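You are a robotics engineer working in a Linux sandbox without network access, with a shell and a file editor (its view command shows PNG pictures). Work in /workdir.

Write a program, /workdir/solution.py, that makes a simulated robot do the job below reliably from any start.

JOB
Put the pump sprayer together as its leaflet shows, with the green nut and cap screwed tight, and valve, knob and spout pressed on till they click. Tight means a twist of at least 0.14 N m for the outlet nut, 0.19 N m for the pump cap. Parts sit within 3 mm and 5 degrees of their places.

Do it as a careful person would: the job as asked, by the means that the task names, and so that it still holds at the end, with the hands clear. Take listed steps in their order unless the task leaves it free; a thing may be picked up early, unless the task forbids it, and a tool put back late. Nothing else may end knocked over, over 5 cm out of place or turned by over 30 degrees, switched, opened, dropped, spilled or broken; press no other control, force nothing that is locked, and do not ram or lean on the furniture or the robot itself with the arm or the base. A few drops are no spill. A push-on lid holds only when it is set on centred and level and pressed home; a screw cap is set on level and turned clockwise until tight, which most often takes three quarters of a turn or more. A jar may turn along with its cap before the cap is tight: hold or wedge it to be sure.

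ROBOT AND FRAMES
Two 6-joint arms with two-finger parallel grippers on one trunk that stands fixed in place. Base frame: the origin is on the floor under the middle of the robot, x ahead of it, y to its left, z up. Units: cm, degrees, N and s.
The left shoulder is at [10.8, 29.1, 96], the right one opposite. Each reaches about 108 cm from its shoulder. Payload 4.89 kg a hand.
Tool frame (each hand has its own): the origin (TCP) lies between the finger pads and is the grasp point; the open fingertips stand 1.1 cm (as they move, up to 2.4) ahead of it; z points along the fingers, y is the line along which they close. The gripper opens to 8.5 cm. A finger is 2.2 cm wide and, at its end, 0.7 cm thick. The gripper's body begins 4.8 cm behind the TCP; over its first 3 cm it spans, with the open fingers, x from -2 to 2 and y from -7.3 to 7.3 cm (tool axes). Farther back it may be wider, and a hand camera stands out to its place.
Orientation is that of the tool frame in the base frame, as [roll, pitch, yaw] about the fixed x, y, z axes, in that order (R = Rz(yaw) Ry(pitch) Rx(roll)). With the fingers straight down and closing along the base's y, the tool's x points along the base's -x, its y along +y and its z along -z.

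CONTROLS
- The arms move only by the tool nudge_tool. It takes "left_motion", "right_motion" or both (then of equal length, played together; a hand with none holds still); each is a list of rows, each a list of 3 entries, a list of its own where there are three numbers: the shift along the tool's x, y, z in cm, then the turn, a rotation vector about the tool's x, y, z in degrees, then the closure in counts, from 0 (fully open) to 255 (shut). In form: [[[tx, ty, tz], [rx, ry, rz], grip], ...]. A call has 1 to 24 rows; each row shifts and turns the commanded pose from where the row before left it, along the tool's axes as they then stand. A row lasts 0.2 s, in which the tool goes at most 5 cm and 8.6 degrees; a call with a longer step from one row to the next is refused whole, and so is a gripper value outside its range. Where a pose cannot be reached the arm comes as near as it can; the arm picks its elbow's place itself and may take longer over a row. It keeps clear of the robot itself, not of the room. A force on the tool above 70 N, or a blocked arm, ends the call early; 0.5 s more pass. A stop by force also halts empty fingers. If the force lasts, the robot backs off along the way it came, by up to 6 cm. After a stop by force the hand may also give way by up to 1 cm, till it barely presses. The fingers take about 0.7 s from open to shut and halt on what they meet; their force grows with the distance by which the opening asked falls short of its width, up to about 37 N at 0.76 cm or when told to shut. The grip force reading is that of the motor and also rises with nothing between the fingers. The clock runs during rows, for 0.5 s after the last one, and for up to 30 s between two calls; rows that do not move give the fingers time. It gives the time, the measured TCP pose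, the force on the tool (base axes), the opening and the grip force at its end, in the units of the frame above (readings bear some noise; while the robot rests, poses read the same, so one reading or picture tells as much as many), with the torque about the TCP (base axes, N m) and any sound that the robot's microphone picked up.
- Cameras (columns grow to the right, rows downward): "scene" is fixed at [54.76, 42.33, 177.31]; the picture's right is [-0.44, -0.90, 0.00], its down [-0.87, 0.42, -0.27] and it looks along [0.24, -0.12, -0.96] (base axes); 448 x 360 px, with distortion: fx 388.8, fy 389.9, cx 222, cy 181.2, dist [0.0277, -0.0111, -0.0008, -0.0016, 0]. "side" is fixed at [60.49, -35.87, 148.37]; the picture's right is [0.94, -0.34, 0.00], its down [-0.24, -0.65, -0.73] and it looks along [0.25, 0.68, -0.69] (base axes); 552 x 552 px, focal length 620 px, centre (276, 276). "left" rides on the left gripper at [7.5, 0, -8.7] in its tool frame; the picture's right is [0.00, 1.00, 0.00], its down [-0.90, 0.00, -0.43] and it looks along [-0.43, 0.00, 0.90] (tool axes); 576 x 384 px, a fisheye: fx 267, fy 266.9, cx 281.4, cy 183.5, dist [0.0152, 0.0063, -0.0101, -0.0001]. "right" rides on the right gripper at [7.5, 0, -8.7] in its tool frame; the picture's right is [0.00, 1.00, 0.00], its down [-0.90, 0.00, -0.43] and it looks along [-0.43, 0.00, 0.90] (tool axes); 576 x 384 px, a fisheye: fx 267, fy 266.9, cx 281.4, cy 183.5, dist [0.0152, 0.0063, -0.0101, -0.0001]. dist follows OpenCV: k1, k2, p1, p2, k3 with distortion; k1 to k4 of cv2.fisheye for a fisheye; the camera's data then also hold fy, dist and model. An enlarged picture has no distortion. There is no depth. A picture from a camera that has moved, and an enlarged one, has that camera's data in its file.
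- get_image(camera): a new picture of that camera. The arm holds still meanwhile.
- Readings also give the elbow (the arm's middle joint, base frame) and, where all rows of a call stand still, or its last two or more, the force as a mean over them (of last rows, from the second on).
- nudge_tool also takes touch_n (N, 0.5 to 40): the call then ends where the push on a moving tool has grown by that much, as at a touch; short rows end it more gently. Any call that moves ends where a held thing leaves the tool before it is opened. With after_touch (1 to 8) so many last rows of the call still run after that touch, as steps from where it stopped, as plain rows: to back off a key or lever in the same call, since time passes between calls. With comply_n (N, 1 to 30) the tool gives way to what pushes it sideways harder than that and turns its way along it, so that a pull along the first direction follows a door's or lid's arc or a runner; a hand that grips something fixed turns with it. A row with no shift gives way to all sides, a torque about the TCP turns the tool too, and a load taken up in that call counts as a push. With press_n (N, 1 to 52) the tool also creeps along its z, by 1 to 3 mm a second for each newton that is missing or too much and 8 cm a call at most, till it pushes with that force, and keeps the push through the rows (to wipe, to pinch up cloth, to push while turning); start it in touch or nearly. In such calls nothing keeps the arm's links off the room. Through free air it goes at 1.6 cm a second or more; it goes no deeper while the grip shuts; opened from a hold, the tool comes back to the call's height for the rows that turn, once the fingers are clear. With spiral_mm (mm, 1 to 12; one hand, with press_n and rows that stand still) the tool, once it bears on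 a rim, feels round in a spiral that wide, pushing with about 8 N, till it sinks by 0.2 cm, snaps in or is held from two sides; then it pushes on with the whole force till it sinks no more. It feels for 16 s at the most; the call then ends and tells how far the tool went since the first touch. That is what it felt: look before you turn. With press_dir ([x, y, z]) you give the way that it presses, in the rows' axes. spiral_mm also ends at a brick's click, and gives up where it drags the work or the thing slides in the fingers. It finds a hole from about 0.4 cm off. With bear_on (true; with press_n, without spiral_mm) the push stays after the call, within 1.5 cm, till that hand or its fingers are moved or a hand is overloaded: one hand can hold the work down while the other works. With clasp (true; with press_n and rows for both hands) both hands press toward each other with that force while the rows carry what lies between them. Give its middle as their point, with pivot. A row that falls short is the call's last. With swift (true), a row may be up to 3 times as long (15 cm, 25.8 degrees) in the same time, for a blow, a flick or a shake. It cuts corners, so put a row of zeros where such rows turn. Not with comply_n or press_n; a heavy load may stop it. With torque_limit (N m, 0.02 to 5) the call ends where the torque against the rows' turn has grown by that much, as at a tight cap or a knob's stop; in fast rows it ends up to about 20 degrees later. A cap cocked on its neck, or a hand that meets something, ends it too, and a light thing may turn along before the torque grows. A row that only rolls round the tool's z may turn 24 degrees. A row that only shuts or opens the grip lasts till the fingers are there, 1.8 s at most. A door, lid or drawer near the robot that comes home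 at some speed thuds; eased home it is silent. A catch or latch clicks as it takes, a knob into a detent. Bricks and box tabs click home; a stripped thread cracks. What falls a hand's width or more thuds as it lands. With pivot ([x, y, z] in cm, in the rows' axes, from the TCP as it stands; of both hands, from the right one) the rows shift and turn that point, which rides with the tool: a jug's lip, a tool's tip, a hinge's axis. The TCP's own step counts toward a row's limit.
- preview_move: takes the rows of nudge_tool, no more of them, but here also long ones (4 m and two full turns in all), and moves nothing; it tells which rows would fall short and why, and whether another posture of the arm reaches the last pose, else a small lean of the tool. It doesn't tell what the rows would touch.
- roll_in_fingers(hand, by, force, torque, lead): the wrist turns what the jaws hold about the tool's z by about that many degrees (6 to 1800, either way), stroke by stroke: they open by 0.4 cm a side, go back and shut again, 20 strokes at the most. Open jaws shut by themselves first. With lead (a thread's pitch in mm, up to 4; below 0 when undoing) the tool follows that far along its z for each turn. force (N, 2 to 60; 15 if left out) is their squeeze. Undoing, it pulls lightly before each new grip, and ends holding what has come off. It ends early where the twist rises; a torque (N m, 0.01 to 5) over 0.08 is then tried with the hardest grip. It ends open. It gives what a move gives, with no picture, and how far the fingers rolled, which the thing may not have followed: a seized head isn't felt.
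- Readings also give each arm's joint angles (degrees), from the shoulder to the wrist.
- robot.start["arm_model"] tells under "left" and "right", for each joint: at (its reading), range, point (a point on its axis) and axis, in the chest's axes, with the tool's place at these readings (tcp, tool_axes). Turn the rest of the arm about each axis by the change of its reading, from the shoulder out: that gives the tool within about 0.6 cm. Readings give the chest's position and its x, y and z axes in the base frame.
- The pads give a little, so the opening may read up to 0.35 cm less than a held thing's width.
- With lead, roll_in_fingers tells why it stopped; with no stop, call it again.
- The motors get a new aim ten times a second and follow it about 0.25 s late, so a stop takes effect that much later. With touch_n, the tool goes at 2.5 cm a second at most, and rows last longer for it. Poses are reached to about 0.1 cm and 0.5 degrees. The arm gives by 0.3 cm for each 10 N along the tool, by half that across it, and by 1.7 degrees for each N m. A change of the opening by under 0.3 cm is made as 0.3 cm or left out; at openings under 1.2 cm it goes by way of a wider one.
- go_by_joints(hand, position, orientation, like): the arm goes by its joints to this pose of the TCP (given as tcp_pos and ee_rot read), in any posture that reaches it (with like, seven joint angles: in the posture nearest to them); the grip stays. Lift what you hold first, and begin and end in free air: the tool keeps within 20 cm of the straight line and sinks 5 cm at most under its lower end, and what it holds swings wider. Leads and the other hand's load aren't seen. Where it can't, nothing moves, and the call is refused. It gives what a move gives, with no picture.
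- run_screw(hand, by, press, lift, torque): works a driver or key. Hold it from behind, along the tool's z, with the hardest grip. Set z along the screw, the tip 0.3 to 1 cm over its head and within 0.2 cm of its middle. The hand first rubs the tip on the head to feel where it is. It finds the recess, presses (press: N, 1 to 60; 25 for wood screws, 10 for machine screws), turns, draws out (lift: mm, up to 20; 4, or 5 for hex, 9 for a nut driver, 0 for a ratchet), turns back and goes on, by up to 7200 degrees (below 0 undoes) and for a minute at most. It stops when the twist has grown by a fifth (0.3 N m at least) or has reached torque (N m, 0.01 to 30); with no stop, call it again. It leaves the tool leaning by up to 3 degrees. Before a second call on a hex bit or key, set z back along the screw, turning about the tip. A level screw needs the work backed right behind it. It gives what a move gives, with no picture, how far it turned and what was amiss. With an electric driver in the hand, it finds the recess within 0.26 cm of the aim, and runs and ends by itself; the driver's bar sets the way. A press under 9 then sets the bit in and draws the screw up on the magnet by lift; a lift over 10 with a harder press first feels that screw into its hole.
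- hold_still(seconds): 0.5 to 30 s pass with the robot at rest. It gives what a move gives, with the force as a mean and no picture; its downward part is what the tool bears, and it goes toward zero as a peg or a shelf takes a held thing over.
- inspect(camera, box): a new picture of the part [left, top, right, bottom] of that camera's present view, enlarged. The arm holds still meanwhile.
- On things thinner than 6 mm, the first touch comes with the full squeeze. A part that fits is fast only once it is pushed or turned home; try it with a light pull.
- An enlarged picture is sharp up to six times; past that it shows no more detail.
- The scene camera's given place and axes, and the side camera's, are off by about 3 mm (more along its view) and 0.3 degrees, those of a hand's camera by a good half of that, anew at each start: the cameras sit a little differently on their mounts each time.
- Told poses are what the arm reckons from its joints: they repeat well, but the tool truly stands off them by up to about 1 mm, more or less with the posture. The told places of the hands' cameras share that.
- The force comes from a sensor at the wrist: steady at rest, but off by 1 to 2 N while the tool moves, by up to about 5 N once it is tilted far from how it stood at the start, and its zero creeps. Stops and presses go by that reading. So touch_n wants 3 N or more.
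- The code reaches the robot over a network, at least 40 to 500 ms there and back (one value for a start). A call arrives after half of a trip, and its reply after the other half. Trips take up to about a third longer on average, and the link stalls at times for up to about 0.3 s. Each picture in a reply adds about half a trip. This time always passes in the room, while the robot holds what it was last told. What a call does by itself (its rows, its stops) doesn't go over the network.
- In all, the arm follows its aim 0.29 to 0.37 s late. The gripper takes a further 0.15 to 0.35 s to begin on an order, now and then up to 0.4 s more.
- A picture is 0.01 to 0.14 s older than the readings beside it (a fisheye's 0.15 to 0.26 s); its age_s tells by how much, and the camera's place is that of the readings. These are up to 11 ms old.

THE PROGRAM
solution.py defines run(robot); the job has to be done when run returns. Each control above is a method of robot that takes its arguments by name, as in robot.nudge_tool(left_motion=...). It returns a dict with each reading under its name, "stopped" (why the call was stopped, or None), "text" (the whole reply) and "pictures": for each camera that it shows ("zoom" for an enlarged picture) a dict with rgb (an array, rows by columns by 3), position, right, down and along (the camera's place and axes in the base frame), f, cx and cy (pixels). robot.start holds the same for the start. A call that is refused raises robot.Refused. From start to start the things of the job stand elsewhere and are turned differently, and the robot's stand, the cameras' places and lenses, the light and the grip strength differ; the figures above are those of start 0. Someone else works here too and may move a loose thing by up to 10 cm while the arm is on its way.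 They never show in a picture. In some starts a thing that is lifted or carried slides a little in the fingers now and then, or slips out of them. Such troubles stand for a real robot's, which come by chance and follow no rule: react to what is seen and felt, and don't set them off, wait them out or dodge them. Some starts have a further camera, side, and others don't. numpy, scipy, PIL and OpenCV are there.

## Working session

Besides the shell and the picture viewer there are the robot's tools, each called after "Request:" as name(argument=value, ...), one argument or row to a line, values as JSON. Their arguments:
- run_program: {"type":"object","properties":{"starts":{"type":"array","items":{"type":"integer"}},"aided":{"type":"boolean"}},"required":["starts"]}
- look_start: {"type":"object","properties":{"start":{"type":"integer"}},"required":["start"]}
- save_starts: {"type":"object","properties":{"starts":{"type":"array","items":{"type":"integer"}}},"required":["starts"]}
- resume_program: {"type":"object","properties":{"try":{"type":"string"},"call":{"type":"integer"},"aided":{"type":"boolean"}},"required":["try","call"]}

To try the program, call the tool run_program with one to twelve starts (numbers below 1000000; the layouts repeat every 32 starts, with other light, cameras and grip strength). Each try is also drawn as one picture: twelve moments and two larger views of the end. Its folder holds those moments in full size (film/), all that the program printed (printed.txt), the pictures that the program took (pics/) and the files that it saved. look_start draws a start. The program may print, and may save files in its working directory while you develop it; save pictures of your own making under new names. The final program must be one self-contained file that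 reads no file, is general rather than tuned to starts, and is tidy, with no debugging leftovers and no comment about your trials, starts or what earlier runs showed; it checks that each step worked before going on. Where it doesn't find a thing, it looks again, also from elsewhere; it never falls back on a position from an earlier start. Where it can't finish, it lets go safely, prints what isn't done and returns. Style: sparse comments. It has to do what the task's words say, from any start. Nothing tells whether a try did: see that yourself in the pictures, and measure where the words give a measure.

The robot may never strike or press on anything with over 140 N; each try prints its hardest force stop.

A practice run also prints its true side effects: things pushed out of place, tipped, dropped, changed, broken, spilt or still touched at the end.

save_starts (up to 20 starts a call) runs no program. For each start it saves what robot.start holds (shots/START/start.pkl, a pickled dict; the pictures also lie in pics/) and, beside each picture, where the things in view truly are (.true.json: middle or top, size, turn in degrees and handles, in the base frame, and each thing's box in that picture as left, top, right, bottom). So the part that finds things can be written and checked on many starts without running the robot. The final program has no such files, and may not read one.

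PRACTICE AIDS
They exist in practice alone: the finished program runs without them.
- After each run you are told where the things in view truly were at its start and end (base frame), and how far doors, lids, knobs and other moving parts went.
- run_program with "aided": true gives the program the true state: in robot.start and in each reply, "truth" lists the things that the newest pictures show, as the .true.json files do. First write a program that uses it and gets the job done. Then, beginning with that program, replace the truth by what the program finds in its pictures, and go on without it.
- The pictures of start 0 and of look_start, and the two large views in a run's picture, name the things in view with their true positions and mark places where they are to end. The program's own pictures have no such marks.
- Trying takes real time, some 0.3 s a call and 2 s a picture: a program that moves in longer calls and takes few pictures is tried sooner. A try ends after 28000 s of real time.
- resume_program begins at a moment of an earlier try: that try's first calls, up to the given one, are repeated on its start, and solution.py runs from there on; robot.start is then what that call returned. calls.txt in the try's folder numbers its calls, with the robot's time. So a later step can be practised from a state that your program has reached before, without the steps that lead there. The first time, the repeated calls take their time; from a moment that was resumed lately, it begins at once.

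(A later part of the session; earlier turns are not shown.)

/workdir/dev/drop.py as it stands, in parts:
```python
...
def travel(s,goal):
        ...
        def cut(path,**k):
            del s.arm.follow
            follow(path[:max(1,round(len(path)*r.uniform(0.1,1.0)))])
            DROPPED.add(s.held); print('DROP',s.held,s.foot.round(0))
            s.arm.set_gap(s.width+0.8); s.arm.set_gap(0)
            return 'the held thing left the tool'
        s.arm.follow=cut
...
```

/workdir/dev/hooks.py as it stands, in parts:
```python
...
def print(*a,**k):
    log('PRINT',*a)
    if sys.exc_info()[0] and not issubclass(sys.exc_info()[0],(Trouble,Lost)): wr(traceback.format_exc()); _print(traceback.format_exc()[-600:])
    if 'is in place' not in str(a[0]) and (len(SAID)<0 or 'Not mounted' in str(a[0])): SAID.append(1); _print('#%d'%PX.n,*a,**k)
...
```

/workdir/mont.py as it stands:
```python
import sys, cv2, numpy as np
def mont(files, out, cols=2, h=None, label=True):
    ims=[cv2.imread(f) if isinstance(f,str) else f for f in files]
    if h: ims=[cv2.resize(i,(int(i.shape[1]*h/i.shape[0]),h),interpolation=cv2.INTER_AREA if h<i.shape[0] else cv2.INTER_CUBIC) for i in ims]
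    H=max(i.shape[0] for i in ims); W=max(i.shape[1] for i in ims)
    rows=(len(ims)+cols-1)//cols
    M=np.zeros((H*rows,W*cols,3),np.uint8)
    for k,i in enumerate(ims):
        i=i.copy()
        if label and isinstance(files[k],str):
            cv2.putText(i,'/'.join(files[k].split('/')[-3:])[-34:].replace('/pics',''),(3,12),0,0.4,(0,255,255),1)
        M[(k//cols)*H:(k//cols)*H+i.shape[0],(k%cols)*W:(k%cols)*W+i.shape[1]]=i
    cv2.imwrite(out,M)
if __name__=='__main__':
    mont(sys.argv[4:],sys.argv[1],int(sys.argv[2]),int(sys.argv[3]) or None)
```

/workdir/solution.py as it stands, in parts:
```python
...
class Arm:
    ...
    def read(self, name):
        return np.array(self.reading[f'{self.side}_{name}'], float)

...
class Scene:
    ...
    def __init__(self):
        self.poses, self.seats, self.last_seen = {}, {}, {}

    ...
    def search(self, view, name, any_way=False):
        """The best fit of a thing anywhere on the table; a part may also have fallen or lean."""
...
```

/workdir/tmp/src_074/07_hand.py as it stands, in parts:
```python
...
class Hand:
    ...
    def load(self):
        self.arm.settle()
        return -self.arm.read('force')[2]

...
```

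Request:
run_program(
  starts=[413,414,415,426,427,429,430,416,417,418,419,420],
)

```text
start 413: the program ran to its end; ended at 1033 s after 515 calls; force stops 0; side effects: none; picture: runs/074_start413/film.png
truly, at the start (base frame, cm): sprayer tank middle [70.7, 35.5, 78.5], turned -35.0 degrees; suction tube middle [63.1, 50.4, 79.1], turned -88.0 degrees; sealing ring middle [59.7, 5.5, 72.4], turned -178.0 degrees; pump barrel middle [78.2, 58.4, 76.9], turned 101.0 degrees; pump plunger middle [69.6, 50.6, 80.0], turned -88.0 degrees; outlet nut middle [80.3, 2.2, 73.4], turned -63.0 degrees; safety valve middle [84.1, 20.6, 73.2], turned -12.0 degrees; pump cap middle [57.2, 16.1, 73.5], turned -24.0 degrees; pump knob middle [69.0, 19.1, 73.5], turned -96.0 degrees; spray spout middle [84.9, 45.4, 72.9], turned -94.0 degrees; parts block middle [69.4, 50.6, 75.7], turned -88.0 degrees; spout rest middle [62.2, 24.3, 73.2], turned -90.0 degrees
truly, at the end (base frame, cm): sprayer tank middle [69.9, 35.8, 78.5], turned -43.0 degrees; suction tube middle [64.4, 40.8, 79.1], turned -149.0 degrees; sealing ring middle [67.7, 37.8, 82.8], turned 169.0 degrees; pump barrel middle [67.7, 37.8, 80.9], turned 102.0 degrees; pump plunger middle [67.6, 37.8, 83.7], turned -112.0 degrees; outlet nut middle [64.3, 40.9, 84.7], turned -78.0 degrees; safety valve middle [64.6, 34.4, 84.4], turned -141.0 degrees; pump cap middle [67.7, 37.8, 84.9], turned 23.0 degrees; pump knob middle [67.6, 37.8, 90.6], turned -79.0 degrees; spray spout middle [63.3, 41.8, 87.4], turned -42.0 degrees
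truly, parts that move: brown carton right top flap turns from 90 (shut) to 0 (open) degrees: -0 at the start, -0 to -0 on the way, -0 at the end
The tube is in place.
The nut is in place.
The valve is in place.
The ring is in place.
The barrel is in place.
The plunger is in place.
The cap is in place.
The knob is in place.
The spout is in place.

start 414: the program ran to its end; ended at 1331 s after 733 calls; force stops 0; side effects: none; picture: runs/074_start414/film.png
truly, at the start (base frame, cm): sprayer tank middle [80.7, 30.5, 78.5], turned -35.0 degrees; suction tube middle [77.7, 45.9, 79.1], turned -86.0 degrees; sealing ring middle [81.0, 2.0, 72.4], turned -97.0 degrees; pump barrel middle [73.0, 54.4, 76.9], turned 1.0 degrees; pump plunger middle [84.1, 46.4, 80.0], turned -86.0 degrees; outlet nut middle [88.9, -1.9, 73.4], turned 157.0 degrees; safety valve middle [67.7, 6.5, 73.2], turned 38.0 degrees; pump cap middle [62.8, 31.3, 73.5], turned -26.0 degrees; pump knob middle [84.6, 10.5, 73.5], turned 126.0 degrees; spray spout middle [96.1, 23.0, 72.9], turned 99.0 degrees; parts block middle [83.9, 46.4, 75.7], turned -86.0 degrees; spout rest middle [72.2, 19.3, 73.2], turned -90.0 degrees
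truly, at the end (base frame, cm): sprayer tank middle [79.6, 29.7, 78.5], turned -69.0 degrees; suction tube middle [76.8, 36.8, 79.1], turned -24.0 degrees; sealing ring middle [78.6, 32.5, 82.8], turned -154.0 degrees; pump barrel middle [78.5, 32.6, 80.9], turned -109.0 degrees; pump plunger middle [78.5, 32.5, 83.6], turned -139.0 degrees; outlet nut middle [76.8, 36.8, 84.7], turned 59.0 degrees; safety valve middle [74.2, 30.8, 84.4], turned -171.0 degrees; pump cap middle [78.5, 32.5, 84.8], turned -114.0 degrees; pump knob middle [78.5, 32.5, 90.6], turned 143.0 degrees; spray spout middle [76.3, 38.0, 87.4], turned -69.0 degrees
tube: the tube is not seen in its place; trying again
tube: the tube was missed; trying again
tube: the tube cannot be made out in the fingers; trying again
The tube is in place.
The nut is in place.
The valve is in place.
The ring is in place.
The barrel is in place.
The plunger is in place.
The cap is in place.
The knob is in place.
The spout is in place.

start 415: the program ran to its end; ended at 479 s after 244 calls; force stops 0; side effects: ps valve on the floor; picture: runs/074_start415/film.png
truly, at the start (base frame, cm): sprayer tank middle [66.5, -30.9, 78.5], turned -69.0 degrees; suction tube middle [73.0, -13.8, 79.1], turned -124.0 degrees; sealing ring middle [54.1, -62.8, 72.4], turned -173.0 degrees; pump barrel middle [92.3, -24.9, 76.9], turned 101.0 degrees; pump plunger middle [78.4, -17.5, 80.0], turned -124.0 degrees; outlet nut middle [43.3, -45.1, 73.4], turned -110.0 degrees; safety valve middle [47.4, -26.3, 73.2], turned 130.0 degrees; pump cap middle [48.6, -55.7, 73.5], turned -56.0 degrees; pump knob middle [63.1, -47.3, 73.5], turned -91.0 degrees; spray spout middle [56.1, -20.4, 72.9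], turned -147.0 degrees; spout rest middle [54.1, -33.9, 73.2], turned -135.0 degrees; blue tape gun middle [51.9, -91.8, 74.9], turned 145.0 degrees
truly, at the end (base frame, cm): sprayer tank middle [67.0, -30.7, 78.5], turned -65.0 degrees; suction tube middle [63.8, -23.8, 79.1], turned -126.0 degrees; sealing ring middle [54.1, -62.8, 72.4], turned -173.0 degrees; pump barrel middle [92.3, -24.9, 76.9], turned 101.0 degrees; pump plunger middle [78.4, -17.5, 80.0], turned -124.0 degrees; outlet nut middle [63.8, -23.8, 84.7], turned 66.0 degrees; safety valve middle [33.7, -40.0, 1.8], turned 85.0 degrees; pump cap middle [48.6, -55.7, 73.5], turned -56.0 degrees; pump knob middle [63.1, -47.3, 73.5], turned -91.0 degrees; spray spout middle [56.8, -19.8, 72.9], turned -141.0 degrees
The tube is in place.
The nut is in place.
valve: the valve left the fingers; trying again
Not mounted: valve, ring, barrel, plunger, cap, knob, spout. The reason: the valve is not to be found.

start 426: the program ran to its end; ended at 1000 s after 595 calls; force stops 0; side effects: none; picture: runs/074_start426/film.png
truly, at the start (base frame, cm): sprayer tank middle [91.6, 38.2, 78.5], turned 3.0 degrees; suction tube middle [84.1, 53.9, 79.1], turned -83.0 degrees; sealing ring middle [84.9, 4.8, 72.4], turned 121.0 degrees; pump barrel middle [98.5, 17.3, 76.9], turned 158.0 degrees; pump plunger middle [90.6, 54.7, 80.0], turned -83.0 degrees; outlet nut middle [106.5, 11.0, 73.4], turned -160.0 degrees; safety valve middle [76.9, 39.5, 73.2], turned -59.0 degrees; pump cap middle [81.4, 13.1, 73.5], turned 91.0 degrees; pump knob middle [71.8, 23.4, 73.5], turned 69.0 degrees; spray spout middle [98.8, 7.8, 72.9], turned 123.0 degrees
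truly, at the end (base frame, cm): sprayer tank middle [92.6, 38.0, 78.5], turned -5.0 degrees; suction tube middle [85.1, 38.6, 79.1], turned -131.0 degrees; sealing ring middle [89.7, 38.3, 82.8], turned 134.0 degrees; pump barrel middle [89.6, 38.2, 80.9], turned 71.0 degrees; pump plunger middle [89.6, 38.2, 83.6], turned -101.0 degrees; outlet nut middle [85.1, 38.7, 84.7], turned 82.0 degrees; safety valve middle [89.2, 33.7, 84.4], turned 100.0 degrees; pump cap middle [89.6, 38.3, 84.9], turned 96.0 degrees; pump knob middle [89.6, 38.2, 90.6], turned 78.0 degrees; spray spout middle [83.7, 38.8, 87.4], turned -5.0 degrees
The tube is in place.
nut: the nut was missed; trying again
The nut is in place.
The valve is in place.
The ring is in place.
The barrel is in place.
The plunger is in place.
The cap is in place.
The knob is in place.
The spout is in place.

start 427: the program ran to its end; ended at 837 s after 468 calls; force stops 0; side effects: none; picture: runs/074_start427/film.png
truly, at the start (base frame, cm): sprayer tank middle [75.7, 40.5, 78.5], turned -35.0 degrees; suction tube middle [65.3, 56.4, 79.1], turned -93.0 degrees; sealing ring middle [58.7, 20.7, 72.4], turned 12.0 degrees; pump barrel middle [89.1, 55.3, 76.9], turned -58.0 degrees; pump plunger middle [71.8, 56.1, 80.0], turned -93.0 degrees; outlet nut middle [79.6, 8.1, 73.4], turned -46.0 degrees; safety valve middle [75.5, 19.7, 73.2], turned 36.0 degrees; pump cap middle [87.9, 16.2, 73.5], turned -59.0 degrees; pump knob middle [82.0, 25.4, 73.5], turned 125.0 degrees; spray spout middle [61.8, 37.7, 72.9], turned -99.0 degrees; parts block middle [71.6, 56.1, 75.7], turned -93.0 degrees
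truly, at the end (base frame, cm): sprayer tank middle [75.6, 40.6, 78.5], turned -38.0 degrees; suction tube middle [69.7, 45.2, 79.1], turned -162.0 degrees; sealing ring middle [73.2, 42.6, 82.8], turned -9.0 degrees; pump barrel middle [73.2, 42.4, 80.9], turned -122.0 degrees; pump plunger middle [73.2, 42.4, 83.7], turned -113.0 degrees; outlet nut middle [69.6, 45.2, 84.7], turned -84.0 degrees; safety valve middle [70.4, 38.8, 84.4], turned -138.0 degrees; pump cap middle [73.3, 42.4, 84.9], turned -65.0 degrees; pump knob middle [73.2, 42.4, 90.6], turned 137.0 degrees; spray spout middle [68.6, 46.1, 87.4], turned -38.0 degrees
tube: the tube left the fingers; trying again
The tube is in place.
The nut is in place.
The valve is in place.
The ring is in place.
The barrel is in place.
The plunger is in place.
The cap is in place.
The knob is in place.
The spout is in place.

start 429: the program ran to its end; ended at 974 s after 539 calls; force stops 0; side effects: none; picture: runs/074_start429/film.png
truly, at the start (base frame, cm): sprayer tank middle [84.5, 27.1, 78.5], turned -94.0 degrees; suction tube middle [71.8, 50.3, 79.1], turned -92.0 degrees; sealing ring middle [67.1, 8.8, 72.4], turned -175.0 degrees; pump barrel middle [70.6, 55.6, 76.9], turned -111.0 degrees; pump plunger middle [78.3, 50.0, 80.0], turned -92.0 degrees; outlet nut middle [91.1, 11.3, 73.4], turned -84.0 degrees; safety valve middle [94.0, 2.6, 73.2], turned -148.0 degrees; pump cap middle [62.7, 37.6, 73.5], turned -96.0 degrees; pump knob middle [78.0, 10.3, 73.5], turned 109.0 degrees; spray spout middle [63.1, 23.9, 72.9], turned 24.0 degrees; spout rest middle [72.2, 24.3, 73.2], turned -90.0 degrees; parts block middle [78.1, 50.0, 75.7], turned -92.0 degrees
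truly, at the end (base frame, cm): sprayer tank middle [84.8, 27.1, 78.5], turned -52.0 degrees; suction tube middle [80.1, 33.0, 79.1], turned -57.0 degrees; sealing ring middle [82.8, 29.5, 82.8], turned -143.0 degrees; pump barrel middle [82.9, 29.4, 80.9], turned -98.0 degrees; pump plunger middle [82.9, 29.4, 83.6], turned -71.0 degrees; outlet nut middle [80.1, 33.1, 84.7], turned -140.0 degrees; safety valve middle [79.3, 26.6, 84.4], turned -2.0 degrees; pump cap middle [82.9, 29.5, 84.8], turned -65.0 degrees; pump knob middle [82.9, 29.4, 90.6], turned 119.0 degrees; spray spout middle [79.3, 34.2, 87.4], turned -52.0 degrees
truly, parts that move: brown carton right top flap turns from 90 (shut) to 0 (open) degrees: -0 at the start, -0 to -0 on the way, -0 at the end
tube: the tube left the fingers; trying again
The tube is in place.
The nut is in place.
The valve is in place.
The ring is in place.
The barrel is in place.
The plunger is in place.
The cap is in place.
knob: the knob was missed; trying again
The knob is in place.
The spout is in place.

start 430: the program ran to its end; ended at 928 s after 545 calls; force stops 0; side effects: none; picture: runs/074_start430/film.png
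truly, at the start (base frame, cm): sprayer tank middle [72.2, -20.1, 78.5], turned -65.0 degrees; suction tube middle [74.1, 3.8, 79.1], turned -154.0 degrees; sealing ring middle [70.5, -39.4, 72.4], turned -49.0 degrees; pump barrel middle [85.9, -8.4, 76.9], turned -37.0 degrees; pump plunger middle [77.0, -2.1, 80.0], turned -154.0 degrees; outlet nut middle [57.9, -55.3, 73.4], turned -48.0 degrees; safety valve middle [49.2, -23.8, 73.2], turned 28.0 degrees; pump cap middle [56.5, -11.9, 73.5], turned -149.0 degrees; pump knob middle [62.2, -31.1, 73.5], turned 171.0 degrees; spray spout middle [59.2, -41.3, 72.9], turned 150.0 degrees; parts block middle [76.9, -1.8, 75.7], turned -154.0 degrees; spout rest middle [57.6, -23.3, 73.2], turned -135.0 degrees
truly, at the end (base frame, cm): sprayer tank middle [72.9, -19.3, 78.5], turned -67.0 degrees; suction tube middle [70.0, -12.3, 79.1], turned -166.0 degrees; sealing ring middle [71.6, -16.4, 82.8], turned -69.0 degrees; pump barrel middle [71.7, -16.6, 80.9], turned -59.0 degrees; pump plunger middle [71.7, -16.6, 83.6], turned -172.0 degrees; outlet nut middle [69.9, -12.3, 84.7], turned 66.0 degrees; safety valve middle [67.4, -18.3, 84.4], turned -168.0 degrees; pump cap middle [71.7, -16.6, 84.8], turned -154.0 degrees; pump knob middle [71.7, -16.6, 90.6], turned -176.0 degrees; spray spout middle [69.4, -11.1, 87.4], turned -67.0 degrees
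truly, parts that move: brown carton right top flap turns from 90 (shut) to 0 (open) degrees: -0 at the start, -0 to -0 on the way, -0 at the end
The tube is in place.
nut: the nut was missed; trying again
The nut is in place.
The valve is in place.
The ring is in place.
The barrel is in place.
The plunger is in place.
The cap is in place.
The knob is in place.
The spout is in place.

start 416: the program ran to its end; ended at 1003 s after 551 calls; force stops 0; side effects: none; picture: runs/074_start416/film.png
truly, at the start (base frame, cm): sprayer tank middle [88.3, 36.9, 78.5], turned -37.0 degrees; suction tube middle [84.8, 54.0, 79.1], turned -95.0 degrees; sealing ring middle [90.1, 6.8, 72.4], turned -141.0 degrees; pump barrel middle [89.3, 59.3, 76.9], turned 7.0 degrees; pump plunger middle [91.2, 53.5, 80.0], turned -95.0 degrees; outlet nut middle [103.5, 4.9, 73.4], turned -76.0 degrees; safety valve middle [70.6, 39.6, 73.2], turned -138.0 degrees; pump cap middle [67.0, 5.2, 73.5], turned 177.0 degrees; pump knob middle [77.6, 12.4, 73.5], turned -14.0 degrees; spray spout middle [69.6, 56.9, 72.9], turned -61.0 degrees
truly, at the end (base frame, cm): sprayer tank middle [87.5, 35.8, 78.5], turned -46.0 degrees; suction tube middle [82.2, 41.2, 79.1], turned 179.0 degrees; sealing ring middle [85.4, 38.0, 82.8], turned -107.0 degrees; pump barrel middle [85.4, 37.9, 80.9], turned 8.0 degrees; pump plunger middle [85.5, 38.0, 83.6], turned -150.0 degrees; outlet nut middle [82.3, 41.3, 84.7], turned 70.0 degrees; safety valve middle [82.1, 34.8, 84.4], turned 4.0 degrees; pump cap middle [85.5, 37.9, 84.8], turned -145.0 degrees; pump knob middle [85.5, 38.0, 90.6], turned 4.0 degrees; spray spout middle [81.3, 42.2, 87.4], turned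 -46.0 degrees
truly, parts that move: brown carton right top flap turns from 90 (shut) to 0 (open) degrees: -0 at the start, -0 to -0 on the way, -0 at the end; brown carton back top flap turns from 90 (shut) to 0 (open) degrees: 0 at the start, 0 to 0 on the way, 0 at the end; brown carton right wall turns from 90 (shut) to 0 (open) degrees: 2 at the start, 2 to 2 on the way, 2 at the end
The tube is in place.
The nut is in place.
The valve is in place.
The ring is in place.
The barrel is in place.
The plunger is in place.
The cap is in place.
The knob is in place.
The spout is in place.

start 417: the program ran to its end; ended at 990 s after 530 calls; force stops 0; side effects: none; picture: runs/074_start417/film.png
truly, at the start (base frame, cm): sprayer tank middle [81.9, 31.2, 78.5], turned -176.0 degrees; suction tube middle [72.3, 44.9, 79.1], turned -64.0 degrees; sealing ring middle [61.2, 9.1, 72.4], turned 44.0 degrees; pump barrel middle [78.8, 53.6, 76.9], turned -47.0 degrees; pump plunger middle [78.2, 47.7, 80.0], turned -64.0 degrees; outlet nut middle [79.4, -2.3, 73.4], turned -157.0 degrees; safety valve middle [57.7, 35.9, 73.2], turned 19.0 degrees; pump cap middle [83.7, 19.4, 73.5], turned 163.0 degrees; pump knob middle [59.6, 18.4, 73.5], turned -111.0 degrees; spray spout middle [66.6, -1.2, 72.9], turned -151.0 degrees; spout rest middle [67.2, 19.3, 73.2], turned -90.0 degrees; parts block middle [77.9, 47.6, 75.7], turned -64.0 degrees
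truly, at the end (base frame, cm): sprayer tank middle [82.8, 32.2, 78.5], turned 174.0 degrees; suction tube middle [90.3, 31.5, 79.1], turned -110.0 degrees; sealing ring middle [85.8, 32.0, 82.8], turned 73.0 degrees; pump barrel middle [85.7, 31.9, 80.9], turned -79.0 degrees; pump plunger middle [85.8, 31.9, 83.6], turned -93.0 degrees; outlet nut middle [90.3, 31.5, 84.7], turned 152.0 degrees; safety valve middle [86.2, 36.5, 84.4], turned -163.0 degrees; pump cap middle [85.8, 31.9, 84.9], turned 147.0 degrees; pump knob middle [85.8, 31.9, 90.6], turned -97.0 degrees; spray spout middle [91.7, 31.3, 87.4], turned 174.0 degrees
The tube is in place.
nut: there is no room to put the nut there; trying again
The nut is in place.
valve: there is no clear way; trying again
The valve is in place.
The ring is in place.
The barrel is in place.
The plunger is in place.
The cap is in place.
The knob is in place.
The spout is in place.

start 418: the program ran to its end; ended at 882 s after 491 calls; force stops 0; side effects: none; picture: runs/074_start418/film.png
truly, at the start (base frame, cm): sprayer tank middle [74.7, 37.8, 78.5], turned -97.0 degrees; suction tube middle [63.2, 55.0, 79.1], turned -90.0 degrees; sealing ring middle [77.0, 10.2, 72.4], turned -95.0 degrees; pump barrel middle [65.4, 63.2, 76.9], turned -178.0 degrees; pump plunger middle [69.7, 55.0, 80.0], turned -90.0 degrees; outlet nut middle [56.9, 19.8, 73.4], turned 48.0 degrees; safety valve middle [88.2, 39.6, 73.2], turned 89.0 degrees; pump cap middle [71.2, 21.5, 73.5], turned -100.0 degrees; pump knob middle [84.7, 21.9, 73.5], turned -77.0 degrees; spray spout middle [65.2, 5.3, 72.9], turned 39.0 degrees; parts block middle [69.5, 55.0, 75.7], turned -90.0 degrees; spout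 rest middle [62.2, 29.3, 73.2], turned -90.0 degrees
truly, at the end (base frame, cm): sprayer tank middle [74.8, 38.1, 78.5], turned -108.0 degrees; suction tube middle [77.1, 45.3, 79.1], turned -91.0 degrees; sealing ring middle [75.6, 41.1, 82.8], turned -80.0 degrees; pump barrel middle [75.7, 41.0, 80.9], turned 142.0 degrees; pump plunger middle [75.7, 40.9, 83.6], turned -113.0 degrees; outlet nut middle [77.1, 45.4, 84.7], turned 149.0 degrees; safety valve middle [71.3, 42.4, 84.4], turned 166.0 degrees; pump cap middle [75.7, 41.0, 84.8], turned -109.0 degrees; pump knob middle [75.7, 40.9, 90.6], turned -66.0 degrees; spray spout middle [77.5, 46.7, 87.4], turned -108.0 degrees
The tube is in place.
The nut is in place.
The valve is in place.
The ring is in place.
The barrel is in place.
The plunger is in place.
The cap is in place.
The knob is in place.
The spout is in place.

start 419: the program ran to its end; ended at 778 s after 521 calls; force stops 0; side effects: none; picture: runs/074_start419/film.png
truly, at the start (base frame, cm): sprayer tank middle [80.7, 30.5, 78.5], turned -35.0 degrees; suction tube middle [79.8, 46.2, 79.1], turned -83.0 degrees; sealing ring middle [64.8, 29.3, 72.4], turned -8.0 degrees; pump barrel middle [62.6, 37.8, 76.9], turned 131.0 degrees; pump plunger middle [86.3, 47.0, 80.0], turned -83.0 degrees; outlet nut middle [83.4, 9.5, 73.4], turned -68.0 degrees; safety valve middle [85.2, 0.4, 73.2], turned -161.0 degrees; pump cap middle [66.1, 4.9, 73.5], turned -134.0 degrees; pump knob middle [65.5, -3.3, 73.5], turned 126.0 degrees; spray spout middle [74.7, 5.7, 72.9], turned -67.0 degrees; spout rest middle [72.2, 19.3, 73.2], turned -90.0 degrees
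truly, at the end (base frame, cm): sprayer tank middle [80.6, 30.8, 78.5], turned -44.0 degrees; suction tube middle [75.2, 36.1, 79.1], turned -168.0 degrees; sealing ring middle [78.5, 32.9, 82.8], turned -21.0 degrees; pump barrel middle [78.5, 32.9, 80.9], turned 132.0 degrees; pump plunger middle [78.4, 32.9, 83.6], turned -109.0 degrees; outlet nut middle [75.2, 36.1, 84.7], turned -180.0 degrees; safety valve middle [75.3, 29.6, 84.4], turned 74.0 degrees; pump cap middle [78.5, 32.9, 84.9], turned -88.0 degrees; pump knob middle [78.4, 32.9, 90.6], turned 157.0 degrees; spray spout middle [74.2, 37.0, 87.4], turned -44.0 degrees
The tube is in place.
The nut is in place.
The valve is in place.
The ring is in place.
The barrel is in place.
The plunger is in place.
The cap is in place.
The knob is in place.
The spout is in place.

start 420: the program ran to its end; ended at 856 s after 505 calls; force stops 0; side effects: none; picture: runs/074_start420/film.png
truly, at the start (base frame, cm): sprayer tank middle [72.5, -36.3, 78.5], turned -74.0 degrees; suction tube middle [77.5, -19.8, 79.1], turned -131.0 degrees; sealing ring middle [46.1, -42.1, 72.4], turned 5.0 degrees; pump barrel middle [94.1, -32.3, 76.9], turned -47.0 degrees; pump plunger middle [82.4, -24.1, 80.0], turned -131.0 degrees; outlet nut middle [54.8, -62.1, 73.4], turned 40.0 degrees; safety valve middle [66.7, -57.7, 73.2], turned -132.0 degrees; pump cap middle [60.5, -24.8, 73.5], turned 165.0 degrees; pump knob middle [63.0, -50.8, 73.5], turned -155.0 degrees; spray spout middle [54.5, -47.8, 72.9], turned 90.0 degrees; spout rest middle [57.6, -37.4, 73.2], turned -135.0 degrees
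truly, at the end (base frame, cm): sprayer tank middle [72.5, -35.3, 78.5], turned -80.0 degrees; suction tube middle [71.1, -27.9, 79.1], turned -141.0 degrees; sealing ring middle [71.9, -32.4, 82.8], turned -24.0 degrees; pump barrel middle [72.0, -32.3, 80.9], turned -63.0 degrees; pump plunger middle [72.0, -32.3, 83.6], turned -151.0 degrees; outlet nut middle [71.2, -27.8, 84.7], turned 145.0 degrees; safety valve middle [67.5, -33.2, 84.4], turned 142.0 degrees; pump cap middle [72.0, -32.4, 84.8], turned 154.0 degrees; pump knob middle [72.0, -32.3, 90.6], turned -136.0 degrees; spray spout middle [71.0, -26.5, 87.4], turned -80.0 degrees
The tube is in place.
The nut is in place.
The valve is in place.
The ring is in place.
The barrel is in place.
The plunger is in place.
The cap is in place.
The knob is in place.
The spout is in place.
```

```bash
cd /workdir; sed -n 165,205p runs/074_start415/calls.txt | awk '{printf "%s %s %s; ", $1,$2,$4}'; echo; ls runs/074_start415/pics/*.png | xargs -n1 basename | tr '\n' ' '; echo;  ls runs/074_start414/pics/*.png | xargs -n1 basename | head -70 | tr '\n' ' '
```

```text
165 316.5 inspect; 166 320.4 nudge_tool; 167 326.2 nudge_tool; 168 329.1 nudge_tool; 169 330.4 hold_still; 170 330.8 inspect; 171 334.9 nudge_tool; 172 336.2 hold_still; 173 336.5 inspect; 174 342.0 nudge_tool; 175 343.3 hold_still; 176 343.6 inspect; 177 347.6 nudge_tool; 178 348.9 hold_still; 179 349.2 inspect; 180 355.8 nudge_tool; 181 357.0 nudge_tool; 182 359.4 nudge_tool; 183 361.1 nudge_tool; 184 362.5 nudge_tool; 185 365.0 nudge_tool; 186 366.3 hold_still; 187 367.5 nudge_tool; 188 369.4 nudge_tool; 189 371.0 nudge_tool; 190 372.3 hold_still; 191 372.6 inspect; 192 375.8 nudge_tool; 193 377.0 hold_still; 194 377.3 inspect; 195 383.3 nudge_tool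; 196 383.6 inspect; 197 384.0 inspect; 198 384.4 inspect; 199 384.9 inspect; 200 385.4 inspect; 201 385.8 inspect; 202 386.3 inspect; 203 386.7 inspect; 204 387.2 inspect; 205 396.6 nudge_tool; 
000_left.png 000_right.png 000_scene.png 000_side.png 003_zoom.png 005_zoom.png 006_zoom.png 007_zoom.png 008_zoom.png 009_zoom.png 010_zoom.png 011_zoom.png 012_zoom.png 016_zoom.png 018_zoom.png 022_zoom.png 026_zoom.png 030_zoom.png 035_zoom.png 044_zoom.png 058_zoom.png 063_zoom.png 073_zoom.png 083_zoom.png 092_zoom.png 101_zoom.png 109_zoom.png 125_zoom.png 148_zoom.png 171_zoom.png 186_zoom.png 197_zoom.png 203_zoom.png 206_zoom.png 210_zoom.png 213_zoom.png 226_zoom.png 229_zoom.png 232_zoom.png 233_zoom.png 234_zoom.png 235_zoom.png 236_zoom.png 237_zoom.png 238_zoom.png 239_zoom.png 240_zoom.png 243_zoom.png 247_zoom.png 250_zoom.png 253_zoom.png 257_zoom.png 260_zoom.png 263_zoom.png 266_zoom.png 269_zoom.png 273_zoom.png 276_zoom.png 279_zoom.png 
000_left.png 000_right.png 000_scene.png 000_side.png 003_zoom.png 004_zoom.png 005_zoom.png 006_zoom.png 007_zoom.png 009_zoom.png 010_zoom.png 011_zoom.png 012_zoom.png 016_zoom.png 018_zoom.png 022_zoom.png 026_zoom.png 029_zoom.png 035_zoom.png 044_zoom.png 058_zoom.png 061_zoom.png 065_zoom.png 070_zoom.png 076_zoom.png 080_zoom.png 083_zoom.png 088_zoom.png 090_zoom.png 094_zoom.png 098_zoom.png 101_zoom.png 105_zoom.png 108_zoom.png 112_zoom.png 117_zoom.png 121_zoom.png 124_zoom.png 128_zoom.png 130_zoom.png 134_zoom.png 137_zoom.png 142_zoom.png 146_zoom.png 149_zoom.png 153_zoom.png 156_zoom.png 159_zoom.png 160_zoom.png 161_zoom.png 162_zoom.png 163_zoom.png 164_zoom.png 165_zoom.png 166_zoom.png 167_zoom.png 170_zoom.png 174_zoom.png 177_zoom.png 180_zoom.png 184_zoom.png 187_zoom.png 190_zoom.png 194_zoom.png 197_zoom.png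 200_zoom.png 204_zoom.png 207_zoom.png 210_zoom.png 213_zoom.png xargs: basename: terminated by signal 13
```

View /workdir/runs/074_start415/film.png

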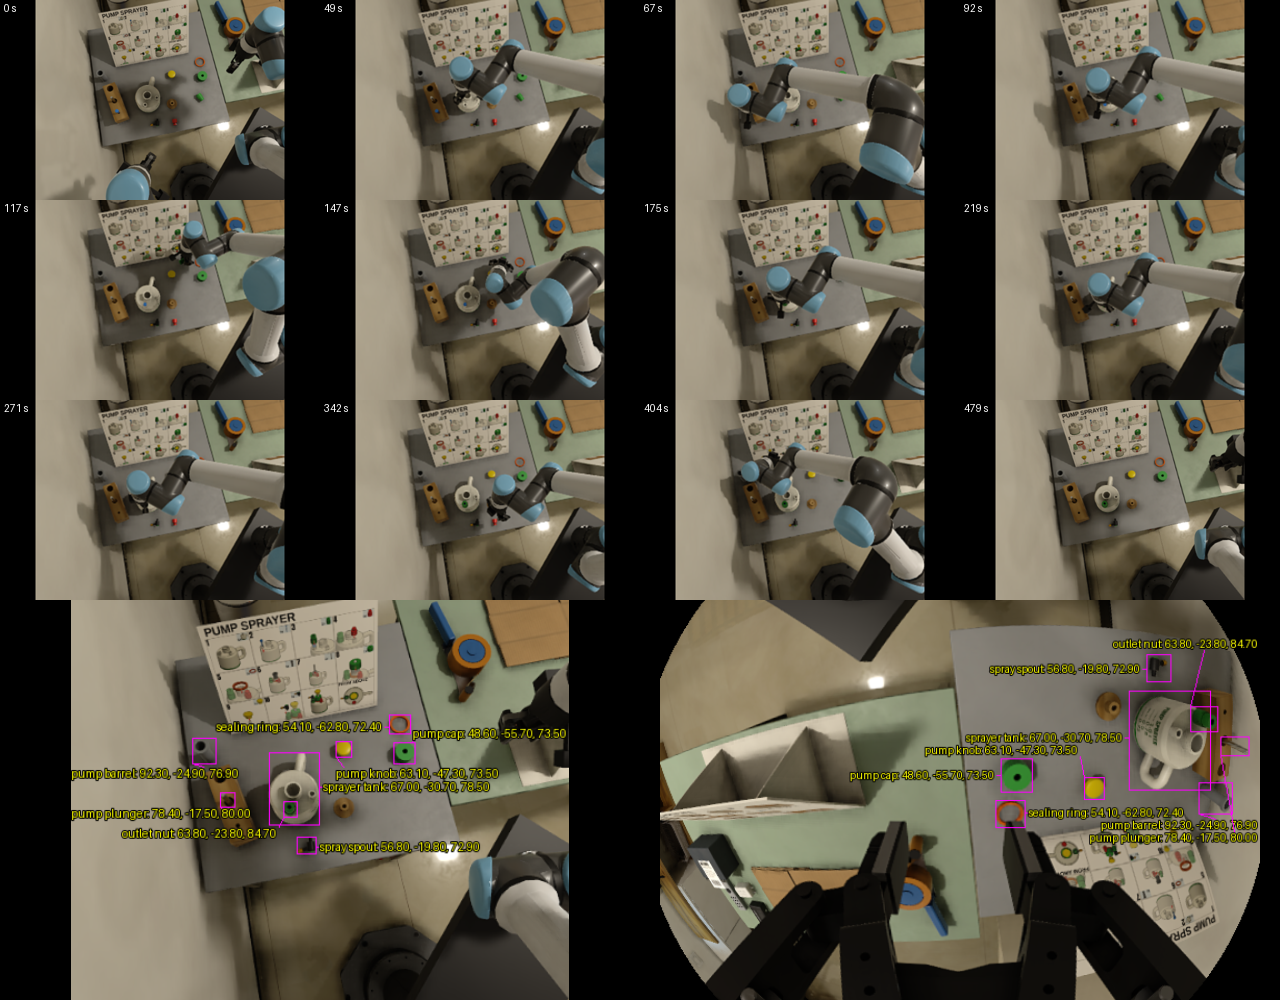

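```bash
cd /workdir && P=runs/074_start415/pics; python3 mont.py tmp/m415.png 4 280 $P/197_zoom.png $P/203_zoom.png $P/206_zoom.png $P/210_zoom.png $P/213_zoom.png $P/226_zoom.png $P/229_zoom.png $P/232_zoom.png; for n in 197 203 206 210 213 226 229; do python3 -c "
import json;d=json.load(open('$P/${n}_zoom.json'));print($n,[round(x,1) for x in d['position']],[round(x,2) for x in d['along']])"; done; P=runs/074_start414/pics; python3 mont.py tmp/m414.png 6 200 $P/{029,035,044,058,061,065,070,076,080,083,088,090,094,098,101,105,108,112,117,121,124,128,130,134}_zoom.png
```

```text
197 [70.8, -26.8, 98.2] [-0.4, 0.17, -0.9]
203 [36.0, -13.7, 78.9] [0.65, -0.71, -0.28]
206 [45.8, -18.9, 93.0] [0.09, -0.42, -0.9]
210 [47.5, -36.9, 91.5] [0.02, 0.57, -0.82]
213 [67.6, -23.1, 92.3] [-0.79, 0.02, -0.61]
226 [44.0, -31.0, 95.4] [0.51, 0.01, -0.86]
229 [50.6, -37.6, 100.8] [0.09, 0.42, -0.9]
```

View /workdir/tmp/m415.png

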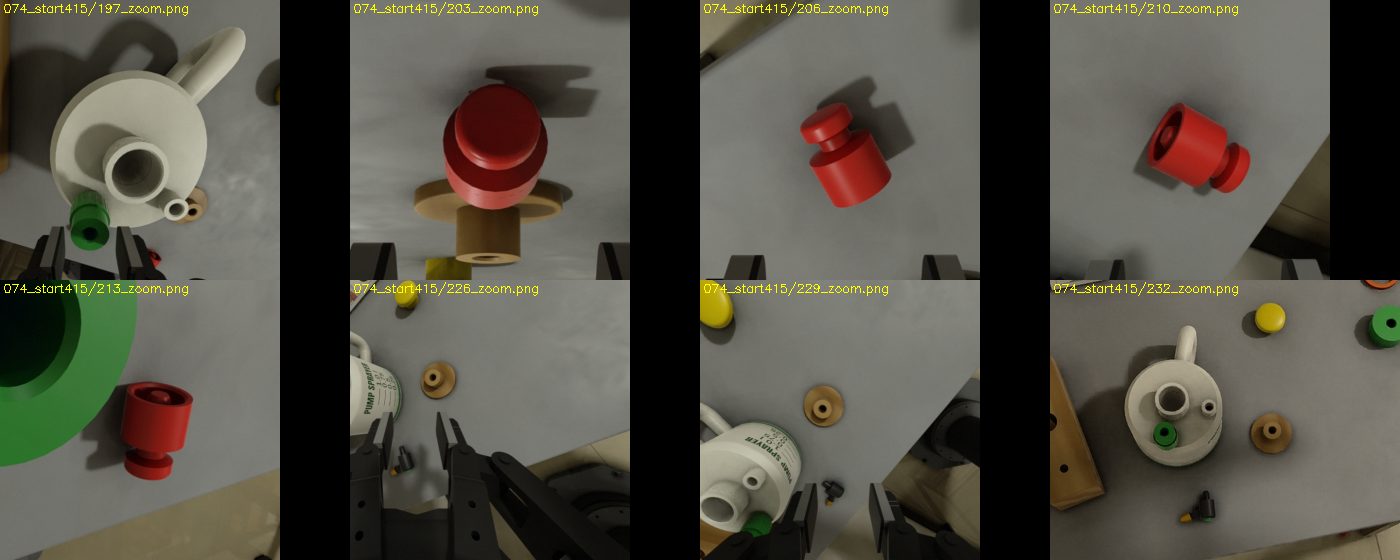

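View /workdir/tmp/m414.png

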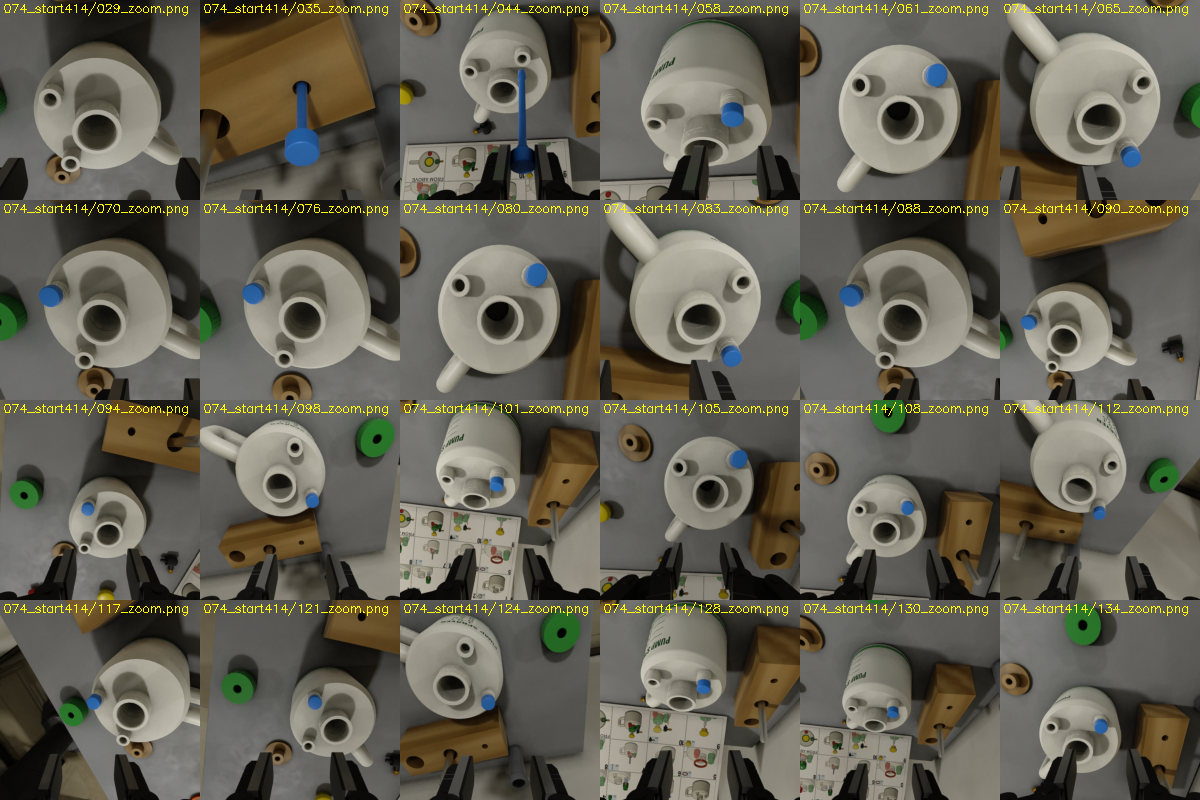

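```bash
cd /workdir && cat dev/drop.py; python3 - <<'E'
import glob,re,pickle,numpy as np,os
for L in sorted(glob.glob('runs/0[3-7]*/log.txt')):
    d=os.path.dirname(L); ls=open(L).read().split('\n')
    forced='DROP' in open(d+'/solution.py').read().upper().replace('DROPS','')
    for i,l in enumerate(ls):
        m=re.search(r'#(\d+) t(\d+) TROUBLE the (\w+) left the fingers < (.*)',l)
        if not m or '063' in d or '065' in d: continue
        nat='travel travel' not in m[4]
        if not nat: continue
        name=m[3]; row=[x for x in ls[max(0,i-3):i] if 'left the tool' in x]
        carry=[x for x in ls[max(0,i-6):i] if 'carry' in x]
        take=[x for x in ls[:i] if ' take '+name in x][-1:]
        f=next((x for x in ls[i:i+60] if ' found ' in x or 'Not mounted' in x or 'done '+name in x),'')
        last=None
        for x in ls[i:i+60]:
            mm=re.search(r'SEARCH \S+ (v\S+_'+name+')',x)
            if mm:
                try: last=pickle.load(open(f'{d}/{mm[1]}.pkl','rb'))[3]['last_seen'][name][:2].round(1)
                except Exception as e: pass
                break
        print(d[5:],name,m[4].split()[-3:],re.findall(r'row \d+',' '.join(row)),carry[-1].split('carry')[1] if carry else '', 'from',re.findall(r'\[.*?\]',take[0])[0] if take else '','lost',last,'->',(re.findall(r'found (\[.*?\])',f) or [f[:40]])[0])
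E
```

```text
# ======== dev: induced drops
import random
_travel=Hand.travel; DROPPED=set(); RND=[None]
def travel(s,goal):
    if RND[0] is None:
        RND[0]=random.Random(int(s.scene.poses['block'][0,3]*10)//3+DROPSEED); s.dropset=set(RND[0].sample(PARTS,NDROP)) if NDROP else set(DROPS); _print('DROPS',sorted(s.dropset))
    r=RND[0]
    if s.held in s.dropset and s.held not in DROPPED and distance(s.arm.aim,goal)>4 and r.random()<(0.5 if s.held in('nut','valve','spout') else 1):
        follow=s.arm.follow
        def cut(path,**k):
            del s.arm.follow
            follow(path[:max(1,round(len(path)*r.uniform(0.1,1.0)))])
            DROPPED.add(s.held); print('DROP',s.held,s.foot.round(0))
            s.arm.set_gap(s.width+0.8); s.arm.set_gap(0)
            return 'the held thing left the tool'
        s.arm.follow=cut
    try: _travel(s,goal)
    finally: s.arm.__dict__.pop('follow',None)
Hand.travel=travel
030_start4 valve ['hover', 'travel', 'check'] []  from [ 62.75 -62.35  73.17] lost [ 64.9 -72.1] -> [ 65.5  -73.07  73.6 ]
030_start4 ring ['hover', 'travel', 'check'] ['row 12']  from [ 46.27 -42.01  72.41] lost [ 72.8 -31.3] -> #262 t422 PRINT Not mounted: ring, barre
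036_start34 tube ['pick_up', 'take', 'check'] ['row 6']  from [63.2  55.   79.11] lost None -> [63.77 55.36 79.12]
036_start36 barrel ['insert', 'lower', 'check'] ['row 13']  from [ 89.46 -31.41  76.95] lost None -> #338 t531 done barrel cpu 15 truth@338 [
040_start36 valve ['pick_up', 'take', 'check'] ['row 2']  from [ 58.92 -62.06  73.59] lost [ 58.9 -62.1] -> [ 55.87 -59.33  73.32]
040_start40 tube ['insert', 'lower', 'check'] ['row 22']  from [70.07 58.29 79.1 ] lost None -> #47 t76 done tube cpu 3 truth@47 [76.3, 
046_start65 ring ['hover', 'travel', 'check'] ['row 12']  ring 12 z 77 91 91  from [60.38 39.17 72.42] lost [85.1 31.9] -> [83.7  15.94 74.32]
049_start29 tube ['insert', 'lower', 'check'] ['row 12']  tube 8 z 94 100 100  from [63.16 50.34 79.11] lost None -> #47 t72 done tube cpu 2  
049_start29 ring ['hover', 'travel', 'check'] ['row 7']  ring 12 z 77 91 91  from [59.71  5.51 72.41] lost [63.2 23.9] -> [66.39 17.39 72.4 ]
049_start29 spout ['hover', 'travel', 'check'] ['row 15']  spout 20 z 78 83 79  from [56.26 10.48 72.86] lost [59.7 19.2] -> [60.82 20.59 72.88]
049_start30 ring ['hover', 'travel', 'check'] ['row 4']  ring 12 z 77 91 91  from [81.05  2.02 72.4 ] lost [79.2 13.9] -> [80.9   3.61 72.42]
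050_start108 tube ['pick_up', 'take', 'check'] ['row 6']  tube 6 z 86 94 94  from [73.26 51.02 79.11] lost None -> [73.16 50.92 79.1 ]
056_start137 tube ['insert', 'lower', 'check'] ['row 14']  tube 6 z 94 100 100  from [62.99 51.37 79.11] lost None -> #48 t82 done tube cpu 2 truth@48 [74.7, 
062_start331 ring ['hover', 'travel', 'check'] ['row 11']  ring 11 z 77 91 91  from [58.65 20.74 72.4 ] lost [73.3 42.6] -> [71.38 38.29 82.8 ]
070_start410 spout ['hover', 'travel', 'check'] ['row 10']  spout 22 z 78 83 79  from [ 50.32 -59.31  72.83] lost [ 53.  -49.4] -> #500 t896 PRINT Not mounted: spout. The 
```

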